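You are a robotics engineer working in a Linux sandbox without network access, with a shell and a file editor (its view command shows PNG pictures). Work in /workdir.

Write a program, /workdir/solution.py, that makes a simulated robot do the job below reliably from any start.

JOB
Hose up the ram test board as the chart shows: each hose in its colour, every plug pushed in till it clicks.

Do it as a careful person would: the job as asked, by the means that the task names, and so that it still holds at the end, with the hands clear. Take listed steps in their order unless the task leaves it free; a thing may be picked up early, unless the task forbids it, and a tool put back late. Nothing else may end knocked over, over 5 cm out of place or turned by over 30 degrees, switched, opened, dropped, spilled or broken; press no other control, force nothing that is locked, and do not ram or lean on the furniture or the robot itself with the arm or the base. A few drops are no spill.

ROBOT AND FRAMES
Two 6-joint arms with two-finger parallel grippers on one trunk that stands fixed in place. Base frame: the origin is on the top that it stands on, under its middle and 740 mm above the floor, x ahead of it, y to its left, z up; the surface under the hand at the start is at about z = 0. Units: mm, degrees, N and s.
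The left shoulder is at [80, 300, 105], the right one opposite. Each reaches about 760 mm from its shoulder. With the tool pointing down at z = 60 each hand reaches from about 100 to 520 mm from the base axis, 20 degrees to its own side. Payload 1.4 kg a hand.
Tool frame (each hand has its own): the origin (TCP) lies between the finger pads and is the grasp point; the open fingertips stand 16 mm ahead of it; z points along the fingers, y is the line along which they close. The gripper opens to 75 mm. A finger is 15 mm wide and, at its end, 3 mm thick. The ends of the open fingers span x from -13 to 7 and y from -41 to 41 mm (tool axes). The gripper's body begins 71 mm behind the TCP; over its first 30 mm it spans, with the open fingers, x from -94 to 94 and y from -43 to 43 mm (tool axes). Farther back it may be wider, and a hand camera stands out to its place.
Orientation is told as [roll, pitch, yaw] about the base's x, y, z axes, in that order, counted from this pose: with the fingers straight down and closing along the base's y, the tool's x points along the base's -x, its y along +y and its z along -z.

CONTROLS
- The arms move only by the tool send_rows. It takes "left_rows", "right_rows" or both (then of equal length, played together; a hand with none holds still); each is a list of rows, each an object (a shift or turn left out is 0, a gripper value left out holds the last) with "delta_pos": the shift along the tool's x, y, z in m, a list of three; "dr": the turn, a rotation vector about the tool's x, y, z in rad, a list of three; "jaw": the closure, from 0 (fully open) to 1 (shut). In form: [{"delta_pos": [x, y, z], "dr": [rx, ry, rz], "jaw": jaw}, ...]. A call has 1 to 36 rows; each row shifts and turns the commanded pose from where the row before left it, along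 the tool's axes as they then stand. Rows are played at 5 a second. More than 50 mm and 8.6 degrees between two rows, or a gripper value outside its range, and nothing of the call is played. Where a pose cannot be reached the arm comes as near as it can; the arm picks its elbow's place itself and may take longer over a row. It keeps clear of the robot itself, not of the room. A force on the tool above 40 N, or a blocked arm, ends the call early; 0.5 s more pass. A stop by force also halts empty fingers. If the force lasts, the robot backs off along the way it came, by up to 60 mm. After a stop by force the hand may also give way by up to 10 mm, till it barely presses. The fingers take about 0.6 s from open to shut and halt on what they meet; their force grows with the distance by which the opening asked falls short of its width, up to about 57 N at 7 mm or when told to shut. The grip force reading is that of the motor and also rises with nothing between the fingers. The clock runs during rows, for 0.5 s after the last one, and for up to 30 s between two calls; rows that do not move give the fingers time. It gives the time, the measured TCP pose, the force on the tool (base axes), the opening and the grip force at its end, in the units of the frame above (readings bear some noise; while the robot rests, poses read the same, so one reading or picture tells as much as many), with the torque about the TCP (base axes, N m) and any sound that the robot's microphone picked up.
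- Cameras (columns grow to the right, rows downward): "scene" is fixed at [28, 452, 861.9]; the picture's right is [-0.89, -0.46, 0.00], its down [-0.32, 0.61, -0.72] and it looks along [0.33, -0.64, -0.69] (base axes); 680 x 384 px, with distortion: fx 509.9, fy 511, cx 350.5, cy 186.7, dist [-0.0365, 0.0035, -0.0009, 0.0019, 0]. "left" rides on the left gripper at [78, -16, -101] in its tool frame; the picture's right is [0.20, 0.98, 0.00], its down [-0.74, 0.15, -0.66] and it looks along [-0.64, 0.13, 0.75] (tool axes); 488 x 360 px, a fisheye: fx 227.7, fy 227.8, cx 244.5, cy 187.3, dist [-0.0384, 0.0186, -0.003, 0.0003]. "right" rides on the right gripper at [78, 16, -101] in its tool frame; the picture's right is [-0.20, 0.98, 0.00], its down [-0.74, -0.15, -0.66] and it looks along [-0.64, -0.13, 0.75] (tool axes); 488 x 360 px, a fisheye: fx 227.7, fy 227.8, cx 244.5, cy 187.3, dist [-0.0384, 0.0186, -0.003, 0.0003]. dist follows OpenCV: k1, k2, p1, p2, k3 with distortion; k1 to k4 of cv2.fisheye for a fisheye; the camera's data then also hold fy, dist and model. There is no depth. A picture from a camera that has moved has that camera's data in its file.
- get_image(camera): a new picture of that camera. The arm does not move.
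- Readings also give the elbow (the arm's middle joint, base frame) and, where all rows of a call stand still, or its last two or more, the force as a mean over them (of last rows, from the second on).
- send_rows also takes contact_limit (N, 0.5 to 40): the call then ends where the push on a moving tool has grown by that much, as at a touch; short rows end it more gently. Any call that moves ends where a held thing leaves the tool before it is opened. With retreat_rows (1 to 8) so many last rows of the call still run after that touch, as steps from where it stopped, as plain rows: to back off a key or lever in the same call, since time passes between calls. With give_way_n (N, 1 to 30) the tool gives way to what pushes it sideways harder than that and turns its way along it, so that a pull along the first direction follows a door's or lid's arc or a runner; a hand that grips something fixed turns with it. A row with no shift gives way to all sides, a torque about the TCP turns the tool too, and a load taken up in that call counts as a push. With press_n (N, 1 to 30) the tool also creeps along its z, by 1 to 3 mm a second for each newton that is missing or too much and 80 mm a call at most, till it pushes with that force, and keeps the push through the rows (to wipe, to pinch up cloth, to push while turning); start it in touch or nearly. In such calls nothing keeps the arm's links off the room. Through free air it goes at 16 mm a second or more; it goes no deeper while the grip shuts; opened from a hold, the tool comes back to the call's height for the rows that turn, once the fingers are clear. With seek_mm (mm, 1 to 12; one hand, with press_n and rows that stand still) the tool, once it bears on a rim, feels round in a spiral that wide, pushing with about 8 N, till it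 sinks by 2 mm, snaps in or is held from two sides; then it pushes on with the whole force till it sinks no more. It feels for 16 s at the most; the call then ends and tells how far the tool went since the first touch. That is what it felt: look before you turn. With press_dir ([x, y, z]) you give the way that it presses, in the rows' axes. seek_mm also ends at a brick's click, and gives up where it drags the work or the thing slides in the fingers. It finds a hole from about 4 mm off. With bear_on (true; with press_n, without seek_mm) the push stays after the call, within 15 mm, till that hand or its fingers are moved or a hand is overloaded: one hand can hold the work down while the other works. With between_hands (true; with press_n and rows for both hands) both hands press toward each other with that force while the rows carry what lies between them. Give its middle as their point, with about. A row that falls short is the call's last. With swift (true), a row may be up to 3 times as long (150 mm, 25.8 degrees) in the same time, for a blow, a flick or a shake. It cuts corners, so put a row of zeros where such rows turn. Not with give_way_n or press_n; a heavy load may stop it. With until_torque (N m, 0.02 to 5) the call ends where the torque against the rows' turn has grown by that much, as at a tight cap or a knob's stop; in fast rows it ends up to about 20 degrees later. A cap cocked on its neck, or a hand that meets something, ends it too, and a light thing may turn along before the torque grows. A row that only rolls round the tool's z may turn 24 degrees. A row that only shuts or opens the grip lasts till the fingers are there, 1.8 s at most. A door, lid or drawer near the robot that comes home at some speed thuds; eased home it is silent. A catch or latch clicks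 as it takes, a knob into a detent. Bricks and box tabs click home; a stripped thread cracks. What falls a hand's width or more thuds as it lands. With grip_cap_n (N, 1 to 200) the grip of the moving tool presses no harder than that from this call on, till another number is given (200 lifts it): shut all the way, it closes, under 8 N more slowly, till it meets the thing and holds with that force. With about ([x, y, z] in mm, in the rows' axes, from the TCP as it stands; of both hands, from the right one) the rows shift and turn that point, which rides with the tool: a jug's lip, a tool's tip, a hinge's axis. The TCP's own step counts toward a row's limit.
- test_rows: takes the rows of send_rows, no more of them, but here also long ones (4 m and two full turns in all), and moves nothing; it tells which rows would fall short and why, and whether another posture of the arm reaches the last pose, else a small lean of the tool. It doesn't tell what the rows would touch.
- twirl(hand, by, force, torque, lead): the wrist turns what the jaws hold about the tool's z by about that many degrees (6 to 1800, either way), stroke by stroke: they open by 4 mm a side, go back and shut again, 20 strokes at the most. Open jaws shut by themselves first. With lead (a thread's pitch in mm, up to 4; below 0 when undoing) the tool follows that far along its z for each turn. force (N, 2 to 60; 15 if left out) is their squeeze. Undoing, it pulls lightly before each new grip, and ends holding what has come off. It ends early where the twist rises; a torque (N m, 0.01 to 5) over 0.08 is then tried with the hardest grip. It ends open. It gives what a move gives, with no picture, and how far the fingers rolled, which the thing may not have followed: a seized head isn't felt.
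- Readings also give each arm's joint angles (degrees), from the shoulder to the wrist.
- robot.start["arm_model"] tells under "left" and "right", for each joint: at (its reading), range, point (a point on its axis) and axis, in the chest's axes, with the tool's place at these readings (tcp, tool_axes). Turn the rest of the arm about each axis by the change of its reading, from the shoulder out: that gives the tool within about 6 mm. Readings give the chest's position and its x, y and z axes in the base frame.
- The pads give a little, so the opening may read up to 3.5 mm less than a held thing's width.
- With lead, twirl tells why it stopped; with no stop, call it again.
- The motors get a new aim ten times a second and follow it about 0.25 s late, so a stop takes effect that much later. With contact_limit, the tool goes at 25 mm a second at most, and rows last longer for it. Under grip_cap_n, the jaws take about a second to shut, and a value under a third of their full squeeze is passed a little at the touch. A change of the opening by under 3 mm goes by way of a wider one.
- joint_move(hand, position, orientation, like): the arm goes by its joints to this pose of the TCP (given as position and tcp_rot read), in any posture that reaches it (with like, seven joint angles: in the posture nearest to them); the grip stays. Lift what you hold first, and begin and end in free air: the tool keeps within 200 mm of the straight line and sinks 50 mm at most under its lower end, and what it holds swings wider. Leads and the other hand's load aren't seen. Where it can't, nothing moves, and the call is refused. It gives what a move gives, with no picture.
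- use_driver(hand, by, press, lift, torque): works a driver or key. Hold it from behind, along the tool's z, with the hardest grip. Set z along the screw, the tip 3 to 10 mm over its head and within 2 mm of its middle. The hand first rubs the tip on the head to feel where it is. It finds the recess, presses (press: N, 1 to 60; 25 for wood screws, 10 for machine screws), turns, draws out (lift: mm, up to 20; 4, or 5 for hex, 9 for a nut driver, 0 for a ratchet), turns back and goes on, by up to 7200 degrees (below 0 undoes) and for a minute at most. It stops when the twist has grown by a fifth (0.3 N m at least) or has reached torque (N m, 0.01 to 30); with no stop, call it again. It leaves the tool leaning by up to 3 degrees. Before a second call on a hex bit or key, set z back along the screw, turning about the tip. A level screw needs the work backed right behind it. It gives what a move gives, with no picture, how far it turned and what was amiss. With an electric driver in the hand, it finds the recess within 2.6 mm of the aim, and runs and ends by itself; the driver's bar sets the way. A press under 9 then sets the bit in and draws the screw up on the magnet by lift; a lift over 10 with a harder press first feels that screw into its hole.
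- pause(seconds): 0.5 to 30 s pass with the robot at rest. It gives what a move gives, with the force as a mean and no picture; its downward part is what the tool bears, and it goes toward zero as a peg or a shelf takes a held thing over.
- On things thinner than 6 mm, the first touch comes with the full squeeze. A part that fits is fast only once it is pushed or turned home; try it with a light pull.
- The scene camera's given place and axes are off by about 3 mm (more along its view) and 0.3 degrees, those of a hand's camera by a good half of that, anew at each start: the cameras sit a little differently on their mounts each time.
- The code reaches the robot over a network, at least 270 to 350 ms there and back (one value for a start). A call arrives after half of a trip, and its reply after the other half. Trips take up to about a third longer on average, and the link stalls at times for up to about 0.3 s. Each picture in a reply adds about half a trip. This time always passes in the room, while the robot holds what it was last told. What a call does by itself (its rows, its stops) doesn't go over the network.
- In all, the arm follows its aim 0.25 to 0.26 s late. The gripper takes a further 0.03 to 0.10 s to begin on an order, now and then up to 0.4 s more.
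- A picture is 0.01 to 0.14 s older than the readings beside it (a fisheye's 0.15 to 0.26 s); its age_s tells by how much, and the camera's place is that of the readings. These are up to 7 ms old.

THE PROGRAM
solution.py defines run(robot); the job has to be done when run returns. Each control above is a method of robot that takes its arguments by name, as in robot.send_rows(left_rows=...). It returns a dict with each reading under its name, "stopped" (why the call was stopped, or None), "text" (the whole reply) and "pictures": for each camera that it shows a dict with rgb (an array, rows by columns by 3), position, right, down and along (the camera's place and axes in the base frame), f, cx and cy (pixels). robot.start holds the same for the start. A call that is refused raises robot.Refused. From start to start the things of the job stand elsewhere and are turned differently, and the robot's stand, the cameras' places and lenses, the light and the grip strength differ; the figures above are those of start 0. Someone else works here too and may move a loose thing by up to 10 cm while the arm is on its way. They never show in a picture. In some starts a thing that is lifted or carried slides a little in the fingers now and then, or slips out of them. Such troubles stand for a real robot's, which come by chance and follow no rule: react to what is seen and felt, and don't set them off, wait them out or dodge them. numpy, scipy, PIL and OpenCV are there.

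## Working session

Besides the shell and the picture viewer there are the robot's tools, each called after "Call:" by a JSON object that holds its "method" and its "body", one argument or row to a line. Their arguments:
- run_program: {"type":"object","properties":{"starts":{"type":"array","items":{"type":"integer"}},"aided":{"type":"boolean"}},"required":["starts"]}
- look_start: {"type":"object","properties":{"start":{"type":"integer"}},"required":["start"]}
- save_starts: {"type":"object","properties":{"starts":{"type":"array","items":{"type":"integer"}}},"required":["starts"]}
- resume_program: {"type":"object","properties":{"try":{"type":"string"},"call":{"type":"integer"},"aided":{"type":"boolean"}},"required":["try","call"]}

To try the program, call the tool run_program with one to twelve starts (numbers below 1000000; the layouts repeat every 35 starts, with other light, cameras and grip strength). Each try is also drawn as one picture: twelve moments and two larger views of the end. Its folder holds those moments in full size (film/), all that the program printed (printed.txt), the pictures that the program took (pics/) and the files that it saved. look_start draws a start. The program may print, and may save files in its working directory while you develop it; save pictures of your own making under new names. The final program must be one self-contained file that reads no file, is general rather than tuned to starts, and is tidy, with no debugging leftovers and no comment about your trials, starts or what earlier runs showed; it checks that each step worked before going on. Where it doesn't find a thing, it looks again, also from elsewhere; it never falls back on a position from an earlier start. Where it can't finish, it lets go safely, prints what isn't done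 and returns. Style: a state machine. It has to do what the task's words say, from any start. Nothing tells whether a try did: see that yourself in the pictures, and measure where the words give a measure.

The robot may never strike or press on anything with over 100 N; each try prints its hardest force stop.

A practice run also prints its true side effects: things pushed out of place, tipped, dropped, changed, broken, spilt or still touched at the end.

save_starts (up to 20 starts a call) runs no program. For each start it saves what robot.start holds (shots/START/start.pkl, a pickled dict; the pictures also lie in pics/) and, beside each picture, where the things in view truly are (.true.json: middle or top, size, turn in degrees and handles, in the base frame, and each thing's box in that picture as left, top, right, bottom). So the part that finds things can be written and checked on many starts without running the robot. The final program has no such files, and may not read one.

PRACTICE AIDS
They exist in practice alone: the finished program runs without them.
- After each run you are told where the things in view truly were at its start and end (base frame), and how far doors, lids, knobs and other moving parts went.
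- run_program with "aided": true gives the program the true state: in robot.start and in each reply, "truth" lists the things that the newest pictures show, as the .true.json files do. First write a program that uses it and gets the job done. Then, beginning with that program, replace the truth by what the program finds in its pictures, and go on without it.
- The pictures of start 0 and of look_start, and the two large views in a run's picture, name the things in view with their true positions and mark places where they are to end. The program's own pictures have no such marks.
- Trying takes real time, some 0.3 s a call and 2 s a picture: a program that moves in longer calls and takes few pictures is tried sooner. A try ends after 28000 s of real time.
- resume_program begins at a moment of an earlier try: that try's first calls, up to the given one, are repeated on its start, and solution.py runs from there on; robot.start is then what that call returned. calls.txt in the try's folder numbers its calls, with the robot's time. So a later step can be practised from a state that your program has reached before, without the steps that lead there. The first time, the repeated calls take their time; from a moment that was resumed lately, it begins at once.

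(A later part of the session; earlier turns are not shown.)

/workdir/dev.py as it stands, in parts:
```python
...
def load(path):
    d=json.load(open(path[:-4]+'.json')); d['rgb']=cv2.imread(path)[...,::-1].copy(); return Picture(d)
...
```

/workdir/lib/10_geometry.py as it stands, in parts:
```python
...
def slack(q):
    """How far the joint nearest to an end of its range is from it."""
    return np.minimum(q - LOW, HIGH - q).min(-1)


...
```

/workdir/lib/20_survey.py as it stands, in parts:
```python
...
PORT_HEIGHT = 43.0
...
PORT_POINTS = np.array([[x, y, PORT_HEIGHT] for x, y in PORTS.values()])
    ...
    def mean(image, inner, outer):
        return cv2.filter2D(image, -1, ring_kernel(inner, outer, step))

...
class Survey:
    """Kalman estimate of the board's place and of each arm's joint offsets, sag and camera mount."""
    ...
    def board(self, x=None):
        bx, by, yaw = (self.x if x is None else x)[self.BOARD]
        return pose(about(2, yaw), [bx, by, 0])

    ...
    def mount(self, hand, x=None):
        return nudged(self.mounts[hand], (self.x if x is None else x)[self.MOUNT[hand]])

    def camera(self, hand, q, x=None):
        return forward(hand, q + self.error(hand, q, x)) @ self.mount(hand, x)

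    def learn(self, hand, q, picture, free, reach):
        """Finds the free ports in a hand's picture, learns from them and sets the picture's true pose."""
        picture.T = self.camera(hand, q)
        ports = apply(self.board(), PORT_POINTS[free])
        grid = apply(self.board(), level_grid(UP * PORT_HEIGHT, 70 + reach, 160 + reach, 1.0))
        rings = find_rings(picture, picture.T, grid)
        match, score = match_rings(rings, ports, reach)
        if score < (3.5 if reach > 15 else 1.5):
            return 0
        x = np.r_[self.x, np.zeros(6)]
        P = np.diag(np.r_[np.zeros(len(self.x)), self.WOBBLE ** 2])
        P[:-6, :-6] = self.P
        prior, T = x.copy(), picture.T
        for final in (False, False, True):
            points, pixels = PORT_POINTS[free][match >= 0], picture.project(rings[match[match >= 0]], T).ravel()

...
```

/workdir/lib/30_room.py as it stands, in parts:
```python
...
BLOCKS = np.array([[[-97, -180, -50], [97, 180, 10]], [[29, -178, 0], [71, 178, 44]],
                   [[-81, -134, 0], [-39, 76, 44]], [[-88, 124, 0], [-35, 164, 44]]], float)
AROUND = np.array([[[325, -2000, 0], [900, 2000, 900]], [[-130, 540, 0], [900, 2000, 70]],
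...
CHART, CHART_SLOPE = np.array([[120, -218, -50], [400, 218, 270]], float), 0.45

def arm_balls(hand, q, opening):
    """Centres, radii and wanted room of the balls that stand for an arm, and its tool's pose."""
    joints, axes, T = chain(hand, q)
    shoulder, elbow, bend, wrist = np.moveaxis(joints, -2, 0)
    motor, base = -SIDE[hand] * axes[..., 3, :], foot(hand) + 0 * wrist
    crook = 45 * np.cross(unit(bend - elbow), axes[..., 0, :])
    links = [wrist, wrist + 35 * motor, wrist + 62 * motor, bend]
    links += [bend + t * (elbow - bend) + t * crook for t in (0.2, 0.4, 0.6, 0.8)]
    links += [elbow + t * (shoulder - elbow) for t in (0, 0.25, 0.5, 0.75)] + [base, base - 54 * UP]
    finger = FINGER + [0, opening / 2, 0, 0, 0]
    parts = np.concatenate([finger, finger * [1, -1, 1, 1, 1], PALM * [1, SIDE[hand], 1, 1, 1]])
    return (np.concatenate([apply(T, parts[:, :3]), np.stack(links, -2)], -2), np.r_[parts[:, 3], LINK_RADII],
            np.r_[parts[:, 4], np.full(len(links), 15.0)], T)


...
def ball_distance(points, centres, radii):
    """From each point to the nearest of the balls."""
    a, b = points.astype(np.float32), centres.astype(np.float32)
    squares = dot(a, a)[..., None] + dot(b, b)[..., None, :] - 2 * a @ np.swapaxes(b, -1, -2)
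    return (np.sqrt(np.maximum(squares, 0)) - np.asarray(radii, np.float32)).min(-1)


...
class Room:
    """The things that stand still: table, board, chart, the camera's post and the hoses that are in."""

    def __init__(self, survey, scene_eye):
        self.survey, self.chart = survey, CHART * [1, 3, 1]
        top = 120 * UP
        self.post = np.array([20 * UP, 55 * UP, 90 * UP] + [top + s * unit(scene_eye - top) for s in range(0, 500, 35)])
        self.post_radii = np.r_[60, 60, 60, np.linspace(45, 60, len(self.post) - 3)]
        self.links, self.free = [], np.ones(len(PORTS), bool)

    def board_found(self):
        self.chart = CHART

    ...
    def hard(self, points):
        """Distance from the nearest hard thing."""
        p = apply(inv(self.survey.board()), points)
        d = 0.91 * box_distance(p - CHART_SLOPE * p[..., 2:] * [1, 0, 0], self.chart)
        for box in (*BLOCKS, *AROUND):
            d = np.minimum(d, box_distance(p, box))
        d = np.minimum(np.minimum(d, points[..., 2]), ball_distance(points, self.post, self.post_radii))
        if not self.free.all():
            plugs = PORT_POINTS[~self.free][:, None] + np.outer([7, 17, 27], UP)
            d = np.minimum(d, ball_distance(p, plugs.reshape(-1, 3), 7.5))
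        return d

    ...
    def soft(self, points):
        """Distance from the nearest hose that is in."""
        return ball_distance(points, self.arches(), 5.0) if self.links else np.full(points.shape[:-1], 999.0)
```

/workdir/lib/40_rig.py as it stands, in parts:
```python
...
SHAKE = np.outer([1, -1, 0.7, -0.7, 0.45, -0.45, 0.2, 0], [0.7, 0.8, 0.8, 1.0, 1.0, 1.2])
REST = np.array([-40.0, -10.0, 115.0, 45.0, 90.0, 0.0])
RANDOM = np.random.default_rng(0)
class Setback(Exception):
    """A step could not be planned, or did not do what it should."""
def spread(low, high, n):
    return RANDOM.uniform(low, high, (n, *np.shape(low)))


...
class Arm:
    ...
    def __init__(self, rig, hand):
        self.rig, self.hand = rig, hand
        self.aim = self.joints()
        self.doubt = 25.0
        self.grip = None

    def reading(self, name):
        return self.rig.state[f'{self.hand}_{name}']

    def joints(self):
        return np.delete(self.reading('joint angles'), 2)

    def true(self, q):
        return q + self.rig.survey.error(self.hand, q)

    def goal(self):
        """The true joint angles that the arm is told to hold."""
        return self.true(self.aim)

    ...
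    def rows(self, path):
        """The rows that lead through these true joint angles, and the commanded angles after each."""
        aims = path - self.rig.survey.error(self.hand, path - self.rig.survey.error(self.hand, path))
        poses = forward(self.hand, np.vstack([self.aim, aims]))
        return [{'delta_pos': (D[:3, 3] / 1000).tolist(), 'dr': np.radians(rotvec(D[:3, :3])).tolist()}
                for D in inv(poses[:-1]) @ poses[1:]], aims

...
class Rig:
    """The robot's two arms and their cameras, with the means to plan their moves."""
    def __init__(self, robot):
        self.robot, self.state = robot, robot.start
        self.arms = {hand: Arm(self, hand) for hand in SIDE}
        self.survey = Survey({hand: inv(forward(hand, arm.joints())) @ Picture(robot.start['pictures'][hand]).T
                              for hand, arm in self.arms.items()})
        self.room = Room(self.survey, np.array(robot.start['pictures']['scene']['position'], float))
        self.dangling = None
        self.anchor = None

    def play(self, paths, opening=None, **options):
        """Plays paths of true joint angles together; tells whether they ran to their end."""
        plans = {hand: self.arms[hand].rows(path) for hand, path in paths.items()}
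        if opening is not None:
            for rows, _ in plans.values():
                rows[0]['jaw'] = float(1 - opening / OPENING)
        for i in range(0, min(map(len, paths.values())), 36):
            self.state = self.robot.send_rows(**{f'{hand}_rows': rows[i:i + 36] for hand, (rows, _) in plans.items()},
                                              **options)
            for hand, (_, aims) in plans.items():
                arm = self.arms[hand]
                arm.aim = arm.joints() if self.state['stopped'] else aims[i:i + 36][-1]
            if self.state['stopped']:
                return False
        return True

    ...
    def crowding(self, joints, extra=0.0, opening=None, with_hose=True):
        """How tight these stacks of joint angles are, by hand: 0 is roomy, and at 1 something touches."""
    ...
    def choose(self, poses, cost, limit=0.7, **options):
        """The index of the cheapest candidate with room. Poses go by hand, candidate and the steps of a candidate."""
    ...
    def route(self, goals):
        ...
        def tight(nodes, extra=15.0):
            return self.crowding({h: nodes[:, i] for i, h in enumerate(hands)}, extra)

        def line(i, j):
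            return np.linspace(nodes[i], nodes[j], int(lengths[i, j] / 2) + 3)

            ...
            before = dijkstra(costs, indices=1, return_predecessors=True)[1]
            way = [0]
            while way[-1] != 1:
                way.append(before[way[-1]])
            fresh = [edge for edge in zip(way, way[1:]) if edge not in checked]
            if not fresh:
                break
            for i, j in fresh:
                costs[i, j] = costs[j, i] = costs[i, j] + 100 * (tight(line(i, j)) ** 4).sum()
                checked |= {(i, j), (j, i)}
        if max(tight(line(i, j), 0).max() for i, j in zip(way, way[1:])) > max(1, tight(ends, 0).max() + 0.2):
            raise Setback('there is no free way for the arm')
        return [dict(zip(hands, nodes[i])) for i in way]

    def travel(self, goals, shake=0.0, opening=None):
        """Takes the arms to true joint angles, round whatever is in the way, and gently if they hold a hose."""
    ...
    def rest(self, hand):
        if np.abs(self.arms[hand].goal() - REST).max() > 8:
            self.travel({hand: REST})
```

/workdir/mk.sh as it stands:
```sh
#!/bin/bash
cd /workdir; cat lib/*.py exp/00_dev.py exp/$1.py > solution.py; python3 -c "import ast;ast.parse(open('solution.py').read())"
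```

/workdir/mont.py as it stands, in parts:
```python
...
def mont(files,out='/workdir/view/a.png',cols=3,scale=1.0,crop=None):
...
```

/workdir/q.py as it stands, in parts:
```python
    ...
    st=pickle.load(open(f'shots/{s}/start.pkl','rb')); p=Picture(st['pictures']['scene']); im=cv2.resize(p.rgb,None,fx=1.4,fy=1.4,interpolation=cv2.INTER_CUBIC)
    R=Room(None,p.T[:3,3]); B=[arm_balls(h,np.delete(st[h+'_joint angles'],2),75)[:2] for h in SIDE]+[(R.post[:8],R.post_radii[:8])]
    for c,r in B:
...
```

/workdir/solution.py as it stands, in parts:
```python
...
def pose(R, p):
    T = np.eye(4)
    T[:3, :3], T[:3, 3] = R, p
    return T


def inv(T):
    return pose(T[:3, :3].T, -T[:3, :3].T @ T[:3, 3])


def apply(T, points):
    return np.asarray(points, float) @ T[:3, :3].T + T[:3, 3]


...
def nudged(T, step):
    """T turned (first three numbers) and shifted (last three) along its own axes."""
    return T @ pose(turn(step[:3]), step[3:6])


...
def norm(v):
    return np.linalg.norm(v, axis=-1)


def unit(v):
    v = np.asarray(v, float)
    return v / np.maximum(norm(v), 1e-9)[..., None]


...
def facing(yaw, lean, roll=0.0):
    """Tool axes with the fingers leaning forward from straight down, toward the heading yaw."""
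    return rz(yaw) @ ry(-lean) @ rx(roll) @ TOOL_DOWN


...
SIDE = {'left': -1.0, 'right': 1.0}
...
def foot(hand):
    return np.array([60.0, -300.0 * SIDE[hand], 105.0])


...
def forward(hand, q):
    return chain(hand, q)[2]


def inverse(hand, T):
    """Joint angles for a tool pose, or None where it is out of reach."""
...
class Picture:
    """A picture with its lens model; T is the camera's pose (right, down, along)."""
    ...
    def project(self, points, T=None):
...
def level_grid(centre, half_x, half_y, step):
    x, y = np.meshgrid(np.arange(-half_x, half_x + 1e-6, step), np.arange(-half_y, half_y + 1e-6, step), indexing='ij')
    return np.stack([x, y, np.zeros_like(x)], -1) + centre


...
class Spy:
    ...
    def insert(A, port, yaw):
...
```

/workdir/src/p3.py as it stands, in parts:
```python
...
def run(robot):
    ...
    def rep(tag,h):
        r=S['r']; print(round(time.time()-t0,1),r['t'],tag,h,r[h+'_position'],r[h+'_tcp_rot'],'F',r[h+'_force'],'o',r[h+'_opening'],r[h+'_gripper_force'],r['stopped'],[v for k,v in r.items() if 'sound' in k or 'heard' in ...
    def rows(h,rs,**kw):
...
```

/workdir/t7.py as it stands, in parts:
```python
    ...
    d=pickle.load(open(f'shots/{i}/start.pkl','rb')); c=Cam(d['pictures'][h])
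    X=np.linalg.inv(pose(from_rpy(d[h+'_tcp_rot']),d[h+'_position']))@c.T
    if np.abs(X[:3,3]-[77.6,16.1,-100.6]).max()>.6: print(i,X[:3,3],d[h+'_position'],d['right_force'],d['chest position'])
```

View /workdir/view/a.png

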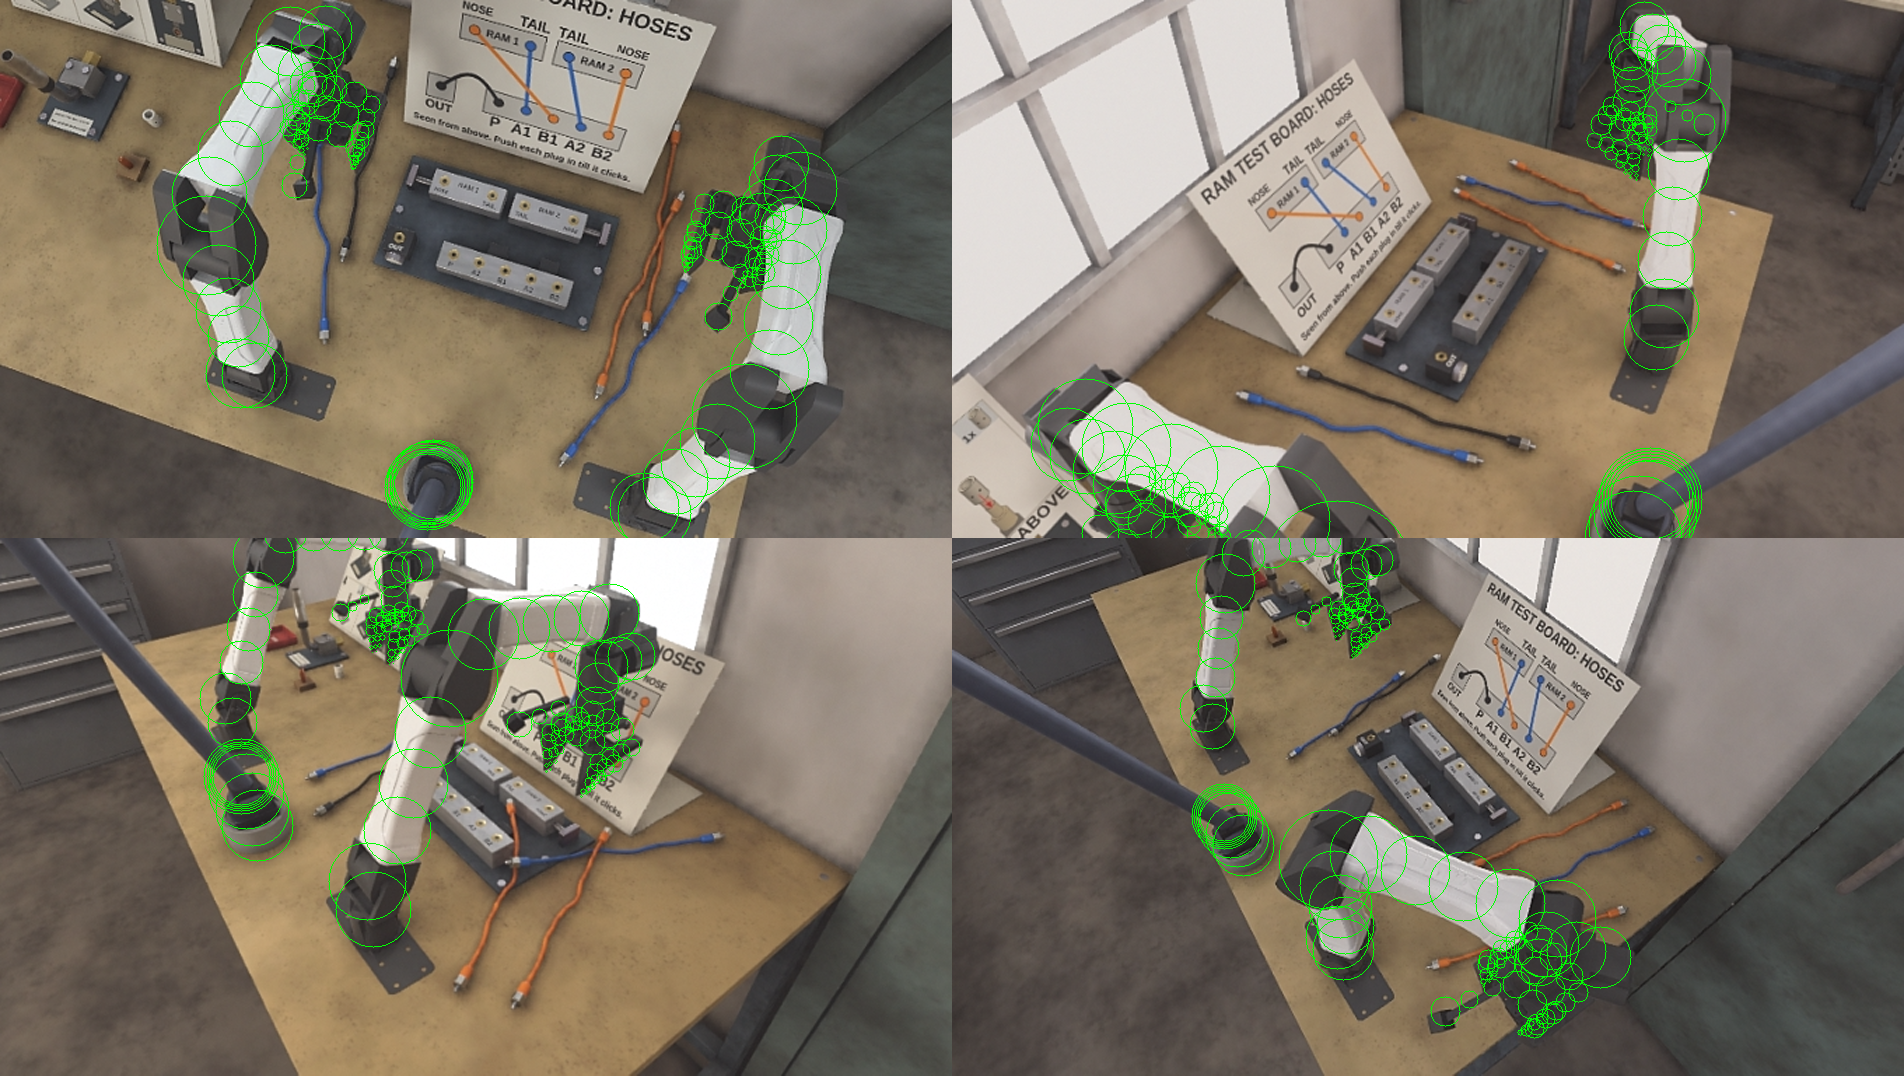

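```bash
cd /workdir; sed -i 's/REST = np.array(\[-40.0, -10.0, 115.0, 45.0, 90.0, 0.0\])/REST = np.array([-40.0, -20.0, 112.0, 45.0, 90.0, 0.0])/' lib/40_rig.py
python3 - <<'E'
s=open('lib/30_room.py').read()
s=s.replace("""[[-81, -134, 0], [-39, 76, 44]], [[-88, 124, 0], [-35, 164, 44]]], float)""","""[[-81, -134, 0], [-39, 76, 44]], [[-39, -110, 0], [-12, 10, 38]], [[-88, 124, 0], [-35, 164, 44]]], float)""")
open('lib/30_room.py','w').write(s)
s=open('lib/40_rig.py').read()
s+='''
    def viewpoints(self, hand, targets, near, far, count=4000):
        """Random tool poses within reach that show one of the targets, and their cameras' poses."""
        R = facing(spread(-150, 150, count), spread(-30, 75, count), spread(-40, 40, count))
        sight = (R @ unit(spread([-0.45, -0.35, 1], [-0.1, 0.35, 1], count))[..., None])[..., 0]
        eyes = RANDOM.choice(np.atleast_2d(targets), count) - sight * spread(near, far, count)[:, None]
        tools = pose(R, eyes - R @ self.survey.mount(hand)[:3, 3])
        tools = tools[slack(inverse(hand, tools)) > 8]
        return tools, tools @ self.survey.mount(hand)

    def shows(self, hand, cameras, points):
        """Which of the points lie in each camera's picture, clear of its hand."""
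        d = unit(apply(inv(cameras), points))
        in_tool = d @ self.survey.mount(hand)[:3, :3].T
        return (d[..., 2] > 0.56) & (d[..., 1] > -0.95 * d[..., 2]) & (-in_tool[..., 0] < 0.6 * in_tool[..., 2])

    def detour(self, hand, tools):
        """A cost for the way from here to each of these poses."""
        return norm((inverse(hand, tools) - self.arms[hand].goal()) * [1, 1, 0.8, 0.5, 0.4, 0.25]) / 100

    def view(self, hand, tools, cost, reach=12, shake=0.0):
        """A picture from the best of these tool poses."""
        best, _ = self.choose({hand: tools}, cost + self.detour(hand, tools), limit=0.5, extra=8.0)
        if best is None:
            raise Setback('there is no place to look from')
        self.travel({hand: inverse(hand, tools[best])}, shake)
        return self.look(hand, reach)
'''
open('lib/40_rig.py','w').write(s)
E
cat > lib/70_job.py <<'E'


# ---------------------------------------------------------------- the job

def sharpness(cameras, points):
    """For level things at these points, how many pixels of each camera go to a millimetre at the least."""
    d = cameras[..., None, :3, 3] - points
    return 228 * d[..., 2] / dot(d, d)


class Job:
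    def __init__(self, robot):
        self.rig = Rig(robot)
        self.arms, self.survey, self.room = self.rig.arms, self.rig.survey, self.rig.room

    def find_board(self):
        rig = self.rig
        for hand in SIDE:
            rig.rest(hand)
        for hand, y in [('right', -130), ('left', 0), ('right', -270), ('left', -100), ('right', 0), ('left', 130)] * 2:
            rig.rest(OTHER[hand])
            area = level_grid([320, y, PORT_HEIGHT], 140, 140, 35).reshape(-1, 3)
            tools, cameras = rig.viewpoints(hand, [320, y, PORT_HEIGHT], 260, 400)
            cover = rig.shows(hand, cameras, area) & (sharpness(cameras, area) > 0.4)
            if rig.view(hand, tools, -20 * cover.mean(1), reach=300).ports:
                self.room.board_found()
                return hand
        raise Setback('the board is not in sight')

    def calibrate(self, hand):
        rig, seen, counted = self.rig, [], 0
        rig.rest(OTHER[hand])
        while counted < 8 and len(seen) < 14:
            ports = apply(self.survey.board(), PORT_POINTS)
            tools, cameras = rig.viewpoints(hand, ports, 170, 330)
            shown = (rig.shows(hand, cameras, ports) & (sharpness(cameras, ports) > 0.5)).sum(1)
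            novelty = np.min([norm(inverse(hand, tools) - q) for q in seen] + [np.full(len(tools), 100)], 0)
            picture = rig.view(hand, tools, -np.minimum(shown, 8) - novelty / 15, 60 if counted < 2 else 16, shake=0.7)
            seen.append(picture.q)
            counted += picture.ports > 0
            self.arms[hand].doubt = [25, 15, 8, 4, 0][min(counted, 4)]
        if counted < 4:
            raise Setback(f'the {hand} camera does not find the ports')

    def scan(self, hand):
        """Pictures that cover the table on one hand's side of the board."""
        rig, pictures = self.rig, []
        rig.rest(OTHER[hand])
        x, y = self.survey.board()[:2, 3]
        area = level_grid([(x + 230) / 2, y - 285 * SIDE[hand], 7], (x + 370) / 2, 140, 28).reshape(-1, 3)
        area = area[norm((area - foot(hand))[:, :2]) > 70]
        wanted = np.where(area[:, 0] < 30, 0.4, 1.0)
        for _ in range(6):
            tools, cameras = rig.viewpoints(hand, area[wanted > 0.1], 220, 380)
            cover = rig.shows(hand, cameras, area) & (sharpness(cameras, area) > 0.52)
            pictures.append(rig.view(hand, tools, -(cover @ wanted) / 4))
            wanted[rig.shows(hand, pictures[-1].T, area) & (sharpness(pictures[-1].T, area) > 0.5)] *= 0.08
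            if wanted.mean() < 0.12:
                break
        return pictures
E
cat > exp/00_dev.py <<'E'


import os, time, pickle, re, traceback
np.set_printoptions(precision=1, suppress=True, linewidth=200)
START = int(re.findall(r'start(\d+)', os.getcwd())[-1]) if 'start' in os.getcwd() else 0
LOGF = open('log.txt', 'a'); SPY = None; PICS = {}; T0 = time.time()
def log(*a):
    print(f'[{SPY.n} {SPY.t:.0f}]' if SPY else '', *a, file=LOGF, flush=True)
class Spy:
    def __init__(s, robot):
        global SPY; SPY = s
        s.robot = robot; s.start = robot.start; s.Refused = robot.Refused; s.truth = robot.start.get('truth') or []; s.n = 0; s.t = 0; s.keys = set(robot.start)
    def __getattr__(s, name):
        def call(**kw):
            s.n += 1; r = getattr(s.robot, name)(**kw); s.t = r.get('t') or s.t
            if r.get('truth'): s.truth = r['truth']
            new = {k: r[k] for k in r if k not in s.keys and 'joints allow' not in k and k != 'taken' and 'mean force' not in k and 'stop' not in k}
            if new or r.get('stopped'): log('   call', name, (r.get('stopped') or '')[:90], str(new)[:300])
            s.last = r
            return r
        return call
def plugs(colour=''):
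    return sorted([t for t in SPY.truth if t['name'].endswith('hose plug') and t['name'].startswith(colour)], key=lambda t: t['centre'][0])
def brief(ps): return [([int(v) for v in t['centre']], int(t['yaw']), t['tilt']) for t in ps]
_look = Rig.look; TAG = ['']
def look(self, hand, reach=12):
    p = _look(self, hand, reach)
    PICS[SPY.n] = dict({k: v for k, v in p.__dict__.items() if k not in ('rgb', 'cache')}, tag=TAG[0], x=self.survey.x.copy(), truth=SPY.truth, mounts=self.survey.mounts)
    p.n = SPY.n; pickle.dump(PICS, open('pics.pkl', 'wb'))
    a = self.arms[hand]
    if TAG[0] in ('cal', 'find') or p.ports: log('look', hand, TAG[0], p.ports, self.survey.x[:3], self.survey.wobble if p.ports else '', 'lag', a.joints() - a.aim)
    return p
Rig.look = look
E
cat > exp/e3.py <<'E'

def run(robot):
    robot = Spy(robot); job = Job(robot); rig = job.rig
    try:
        TAG[0] = 'find'; first = job.find_board()
        TAG[0] = 'cal'; job.calibrate(first); job.calibrate(OTHER[first])
        for hand in (OTHER[first], first):
            TAG[0] = 'scan'; seen = {}
            for p in job.scan(hand):
                for t in PICS[p.n]['truth']:
                    if t['name'].endswith('hose plug') and (t['centre'][1] - job.survey.x[1]) * SIDE[hand] < 0: seen[tuple(np.round(t['centre'], -1))] = t
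            log('scanned', hand, len(seen))
            for t in sorted(seen.values(), key=lambda t: t['centre'][0] + 200 * (t['centre'][0] < 60))[:2]:
                TAG[0] = 'close'; c = np.array(t['centre']); dirs = []
                for k in range(2):
                    tools, cams = rig.viewpoints(hand, c, 140, 200); d = unit(cams[:, :3, 3] - c)
                    cost = 10 * np.maximum(0.7 - d[:, 2], 0) + sum(20 * np.maximum(d @ e - 0.7, 0) for e in dirs)
                    try: p = rig.view(hand, tools, cost, shake=0.7)
                    except Setback as e: log(e); break
                    dirs.append(unit(p.T[:3, 3] - c))
            rig.rest(hand)
    except Exception:
        log(traceback.format_exc())
    log('done', time.time() - T0, time.process_time())
E
cat > mock.py <<'E'
"""Kinematic mock: no pictures, the survey learns the true board at once."""
import sys,os,pickle,json,glob,runpy,numpy as np
st=int(sys.argv[1]); os.makedirs(f'/tmp/mock_start{st}',exist_ok=True); os.chdir(f'/tmp/mock_start{st}')
if os.path.exists('log.txt'): os.remove('log.txt')
G=runpy.run_path('/workdir/solution.py'); G=G['run'].__globals__; globals().update({k:v for k,v in G.items() if not k.startswith('__')})
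BOARDS={**{k:(230,-120) for k in(7,34)},28:(228,-166),29:(242,-22),8:(284,-169),26:(284,-169),0:(385,-270),30:(385,-270),6:(385,-215),33:(385,-215),18:(340,-226),**{k:(383,-70) for k in(4,21,24,32)},31:(380,-120),**{k:(338,-122) for k in(16,17,25)},1:(336,-166)}
B=BOARDS.get(st%35,(385,30))
class Mock:
    class Refused(Exception): pass
    def __init__(s):
        s.start=pickle.load(open(f'/workdir/shots/{st%35}/start.pkl','rb')); s.t=0
        s.start['truth']=list({(t['name'],tuple(t['centre'])):t for f in glob.glob(f'/workdir/shots/{st%35}/pics/*.true.json') for t in json.load(open(f))['things']}.values())
        s.T={h:forward(h,np.delete(s.start[h+'_joint angles'],2)) for h in SIDE}; s.o={h:75 for h in SIDE}
        s.M={h:inv(s.T[h])@Picture(s.start['pictures'][h]).T for h in SIDE}
    def rep(s):
        r=dict(s.start,t=round(s.t,1),stopped=None,text='',pictures={})
        for h in SIDE: r[h+'_joint angles']=np.insert(inverse(h,s.T[h]),2,0).tolist(); r[h+'_opening']=s.o[h]; r[h+'_position']=s.T[h][:3,3].tolist()
        return r
    def send_rows(s,**kw):
        for h in SIDE:
            rows=kw.get(h+'_rows',[]); assert len(rows)<=36
            for r in rows:
                d=np.array(r.get('delta_pos',[0,0,0]))*1000; a=np.degrees(r.get('dr',[0,0,0])); assert norm(d)<50 and norm(a)<8.6,(d,a)
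                s.T[h]=nudged(s.T[h],np.r_[a,d])
                if slack(inverse(h,s.T[h]))<-2: log('LIMIT',h,inverse(h,s.T[h]))
                if 'jaw' in r: assert 0<=r['jaw']<=1; s.o[h]=max(75*(1-r['jaw']),14.9)
            n=len(rows) or locals().get('n',0)
        s.t+=.8+.2*n; r=s.rep()
        if 'seek_mm' in kw: r['heard']='snap'
        return r
    def pause(s,seconds): s.t+=seconds; return s.rep()
    def get_image(s,camera):
        p=dict(s.start['pictures'][camera]); s.t+=.4
        if camera in SIDE:
            T=s.T[camera]@s.M[camera]; p.update(position=T[:3,3],right=T[:3,0],down=T[:3,1],along=T[:3,2],rgb=p['rgb']*0+100)
        return dict(stopped=None,pictures={camera:p},truth=s.start['truth'])
def learn(self,hand,q,picture,free,reach):
    picture.T=self.camera(hand,q); uv=picture.project(PORT_POINTS[free]+[*B,0]); n=int(((uv[:,1]>5)&(uv[:,1]<150)&(abs(uv[:,0]-244)<190)).sum())
    if n<(7 if reach>100 else 3): return 0
    self.x[:2]=B; return n
Survey.wobble=0; Survey.learn=learn
if os.path.exists('/workdir/mock_extra.py'): exec(open('/workdir/mock_extra.py').read())
m=Mock(); run(m); print('mock ok',st,round(m.t))
E
sed -i 's/G=runpy.run_path(.\/workdir\/solution.py.); G=G\[.run.\].__globals__;/G={}; exec(compile(open("\/workdir\/solution.py").read(),"\/workdir\/solution.py","exec"),G);/' mock.py
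sed -i 's/if score < (3.5 if reach > 15 else 1.5):/if score < (6 if reach > 100 else 3.5 if reach > 20 else 1.5):/' lib/20_survey.py
./mk.sh e3; time python3 mock.py 3; cut -c1-150 /tmp/mock_start3/log.txt
```

```text
mock ok 3 321
[5 24] look right find 0 [ 300. -120.    0.]  lag [ 0.  0. -0.  0.  0.  0.]
[9 40] look left find 9 [385.  30.   0.] 0 lag [ 0.  0. -0.  0.  0.  0.]
[11 43] look left cal 7 [385.  30.   0.] 0 lag [ 0.  0. -0.  0.  0.  0.]
[15 56] look left cal 8 [385.  30.   0.] 0 lag [ 0. -0.  0. -0.  0.  0.]
[17 64] look left cal 8 [385.  30.   0.] 0 lag [ 0.  0. -0.  0.  0.  0.]
[20 74] look left cal 7 [385.  30.   0.] 0 lag [ 0. -0. -0.  0.  0.  0.]
[23 84] look left cal 10 [385.  30.   0.] 0 lag [ 0.  0. -0.  0.  0.  0.]
[25 89] look left cal 5 [385.  30.   0.] 0 lag [ 0.  0. -0.  0.  0.  0.]
[27 93] look left cal 9 [385.  30.   0.] 0 lag [ 0.  0. -0.  0.  0.  0.]
[31 105] look left cal 5 [385.  30.   0.] 0 lag [ 0.  0. -0.  0.  0.  0.]
[36 128] look right cal 7 [385.  30.   0.] 0 lag [ 0.  0. -0.  0.  0.  0.]
[39 138] look right cal 7 [385.  30.   0.] 0 lag [ 0.  0. -0.  0.  0.  0.]
[41 145] look right cal 8 [385.  30.   0.] 0 lag [ 0.  0. -0.  0.  0.  0.]
[44 155] look right cal 10 [385.  30.   0.] 0 lag [ 0.  0. -0.  0.  0.  0.]
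[46 161] look right cal 8 [385.  30.   0.] 0 lag [ 0.  0. -0.  0.  0.  0.]
[48 169] look right cal 9 [385.  30.   0.] 0 lag [ 0. -0.  0. -0.  0.  0.]
[51 178] look right cal 8 [385.  30.   0.] 0 lag [ 0. -0.  0.  0.  0.  0.]
[53 183] look right cal 6 [385.  30.   0.] 0 lag [ 0. -0.  0. -0.  0.  0.]
[67 228] look right scan 7 [385.  30.   0.] 0 lag [ 0. -0.  0. -0.  0.  0.]
[67 228] scanned right 6
[79 268] look left scan 6 [385.  30.   0.] 0 lag [ 0. -0.  0.  0.  0.  0.]
[89 297] look left scan 3 [385.  30.   0.] 0 lag [ 0.  0. -0.  0.  0.  0.]
[89 297] scanned left 4
[98 321] done 9.552736520767212 10.1403859
real	0m10.316s
user	0m9.913s
sys	0m0.362s
```

```bash
cd /workdir; for s in 0 1 7 8 28 29 15 9; do echo $s; done | xargs -P2 -I{} sh -c 'python3 mock.py {}; grep -v "look\|scanned" /tmp/mock_start{}/log.txt | tail -5 | cut -c1-150'
```

```text
mock ok 1 325
[99 325] done 10.101936101913452 10.769462461
mock ok 0 327
[97 327] done 14.11013412475586 14.695070871
mock ok 8 307
mock ok 7 294
[92 307] done 8.79823637008667 9.57775376
[86 294] done 12.86048674583435 13.385569501
mock ok 28 300
  File "/workdir/solution.py", line 659, in route
    raise Setback('there is no free way for the arm')
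Setback: there is no free way for the arm

[92 299] done 12.455647945404053 12.960532973
mock ok 15 34
mock ok 29 364
  File "/workdir/solution.py", line 659, in route
    raise Setback('there is no free way for the arm')
Setback: there is no free way for the arm

[6 34] done 4.934095144271851 5.489422972
[104 364] done 18.056122303009033 18.649053363
mock ok 9 287
[91 287] done 9.7856125831604 10.443693236
```

```bash
cd /workdir; cat >> exp/00_dev.py <<'E'
def explain(rig, joints):
    out = []
    for hand, q in joints.items():
        c, r, room, T = arm_balls(hand, q, rig.arms[hand].reading('opening')); o = OTHER[hand]
        oc, orad, _, _ = arm_balls(o, joints.get(o, rig.arms[o].goal()), rig.arms[o].reading('opening'))
        for name, d in (('hard', rig.room.hard(c[:-2]) - r[:-2]), ('arm', ball_distance(c[:-2], oc, orad) - r[:-2]), ('soft', rig.room.soft(c[:-2]) - r[:-2]), ('own', ball_distance(c[:HAND], c[HAND + NEAR_LINKS + 1:], r[HAND + NEAR_LINKS + 1:]) - r[:HAND])):
            if d.min() < 15: out.append(f'{name} {d.min():.0f}@{d.argmin()}')
        out.append(f'{hand} {q.round()} tcp {T[:3, 3].round()} slack {slack(q):.0f};')
    return ' '.join(out) + f' crowd {rig.crowding(joints):.2f}'
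_route = Rig.route
def route(self, goals):
    try: return _route(self, goals)
    except Setback:
        log('NO ROUTE from', explain(self, {h: self.arms[h].goal() for h in goals}), '\n   to', explain(self, goals)); raise
Rig.route = route
E
./mk.sh e3; for s in 28 15; do echo $s; done | xargs -P2 -I{} sh -c 'python3 mock.py {}; grep -A1 "NO ROUTE" /tmp/mock_start{}/log.txt | cut -c1-250'
```

```text
mock ok 15 34
[6 34] NO ROUTE from hard -12@54 left [-40. -20. 112.  45.  90.   0.] tcp [296. 498. 199.] slack 43; crowd 1.29 
   to left [22. 14. 83. 69. 63. 94.] tcp [375.  48. 194.] slack 19; crowd 0.00
mock ok 28 300
[92 299] NO ROUTE from left [ 57.  -8. 132.  65.  69.  98.] tcp [82. 84. 66.] slack 20; crowd 0.00 
   to hard -25@29 left [-40. -20. 112.  45.  90.   0.] tcp [296. 498. 199.] slack 43; crowd 3.75
```

```bash
cd /workdir; python3 - <<'E'
s=open('lib/40_rig.py').read()
s=s.replace("REST = np.array([-40.0, -20.0, 112.0, 45.0, 90.0, 0.0])","REST = np.array([-35.0, -30.0, 125.0, 45.0, 90.0, 0.0])")
s=s.replace('''        if np.abs(self.arms[hand].goal() - REST).max() > 8:
            self.travel({hand: REST})
''','''        """Folds an arm out of the other one's way."""
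        if not self.arms[hand].resting:
            joints = REST + spread(-1, 1, 3000).reshape(-1, 6) * [50, 35, 35, 35, 0, 0]
            best, _ = self.choose({hand: forward(hand, joints)}, norm(joints - REST) / 25, limit=1.0, extra=15.0)
            if best is None:
                raise Setback('there is no place to rest')
            self.travel({hand: joints[best]})
            self.arms[hand].resting = True
''')
s=s.replace("        self.grip = None\n","        self.grip = None\n        self.resting = False\n")
s=s.replace("                arm = self.arms[hand]\n                arm.aim =","                arm = self.arms[hand]\n                arm.resting = False\n                arm.aim =")
open('lib/40_rig.py','w').write(s)
E
./mk.sh e3; for s in 28 15 4 6; do echo $s; done | xargs -P2 -I{} sh -c 'python3 mock.py {}; grep -v "look\|scanned" /tmp/mock_start{}/log.txt | tail -5 | cut -c1-250'
```

```text
mock ok 15 359
[110 359] done 9.776386022567749 10.259058397
mock ok 28 129
  File "/workdir/solution.py", line 661, in route
    raise Setback('there is no free way for the arm')
Setback: there is no free way for the arm

[38 129] done 10.415465593338013 11.043565678
mock ok 4 7
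  File "/workdir/solution.py", line 661, in route
    raise Setback('there is no free way for the arm')
Setback: there is no free way for the arm

[1 7] done 3.599526882171631 4.247149483
mock ok 6 328
[95 328] done 8.637422561645508 9.203809169
```

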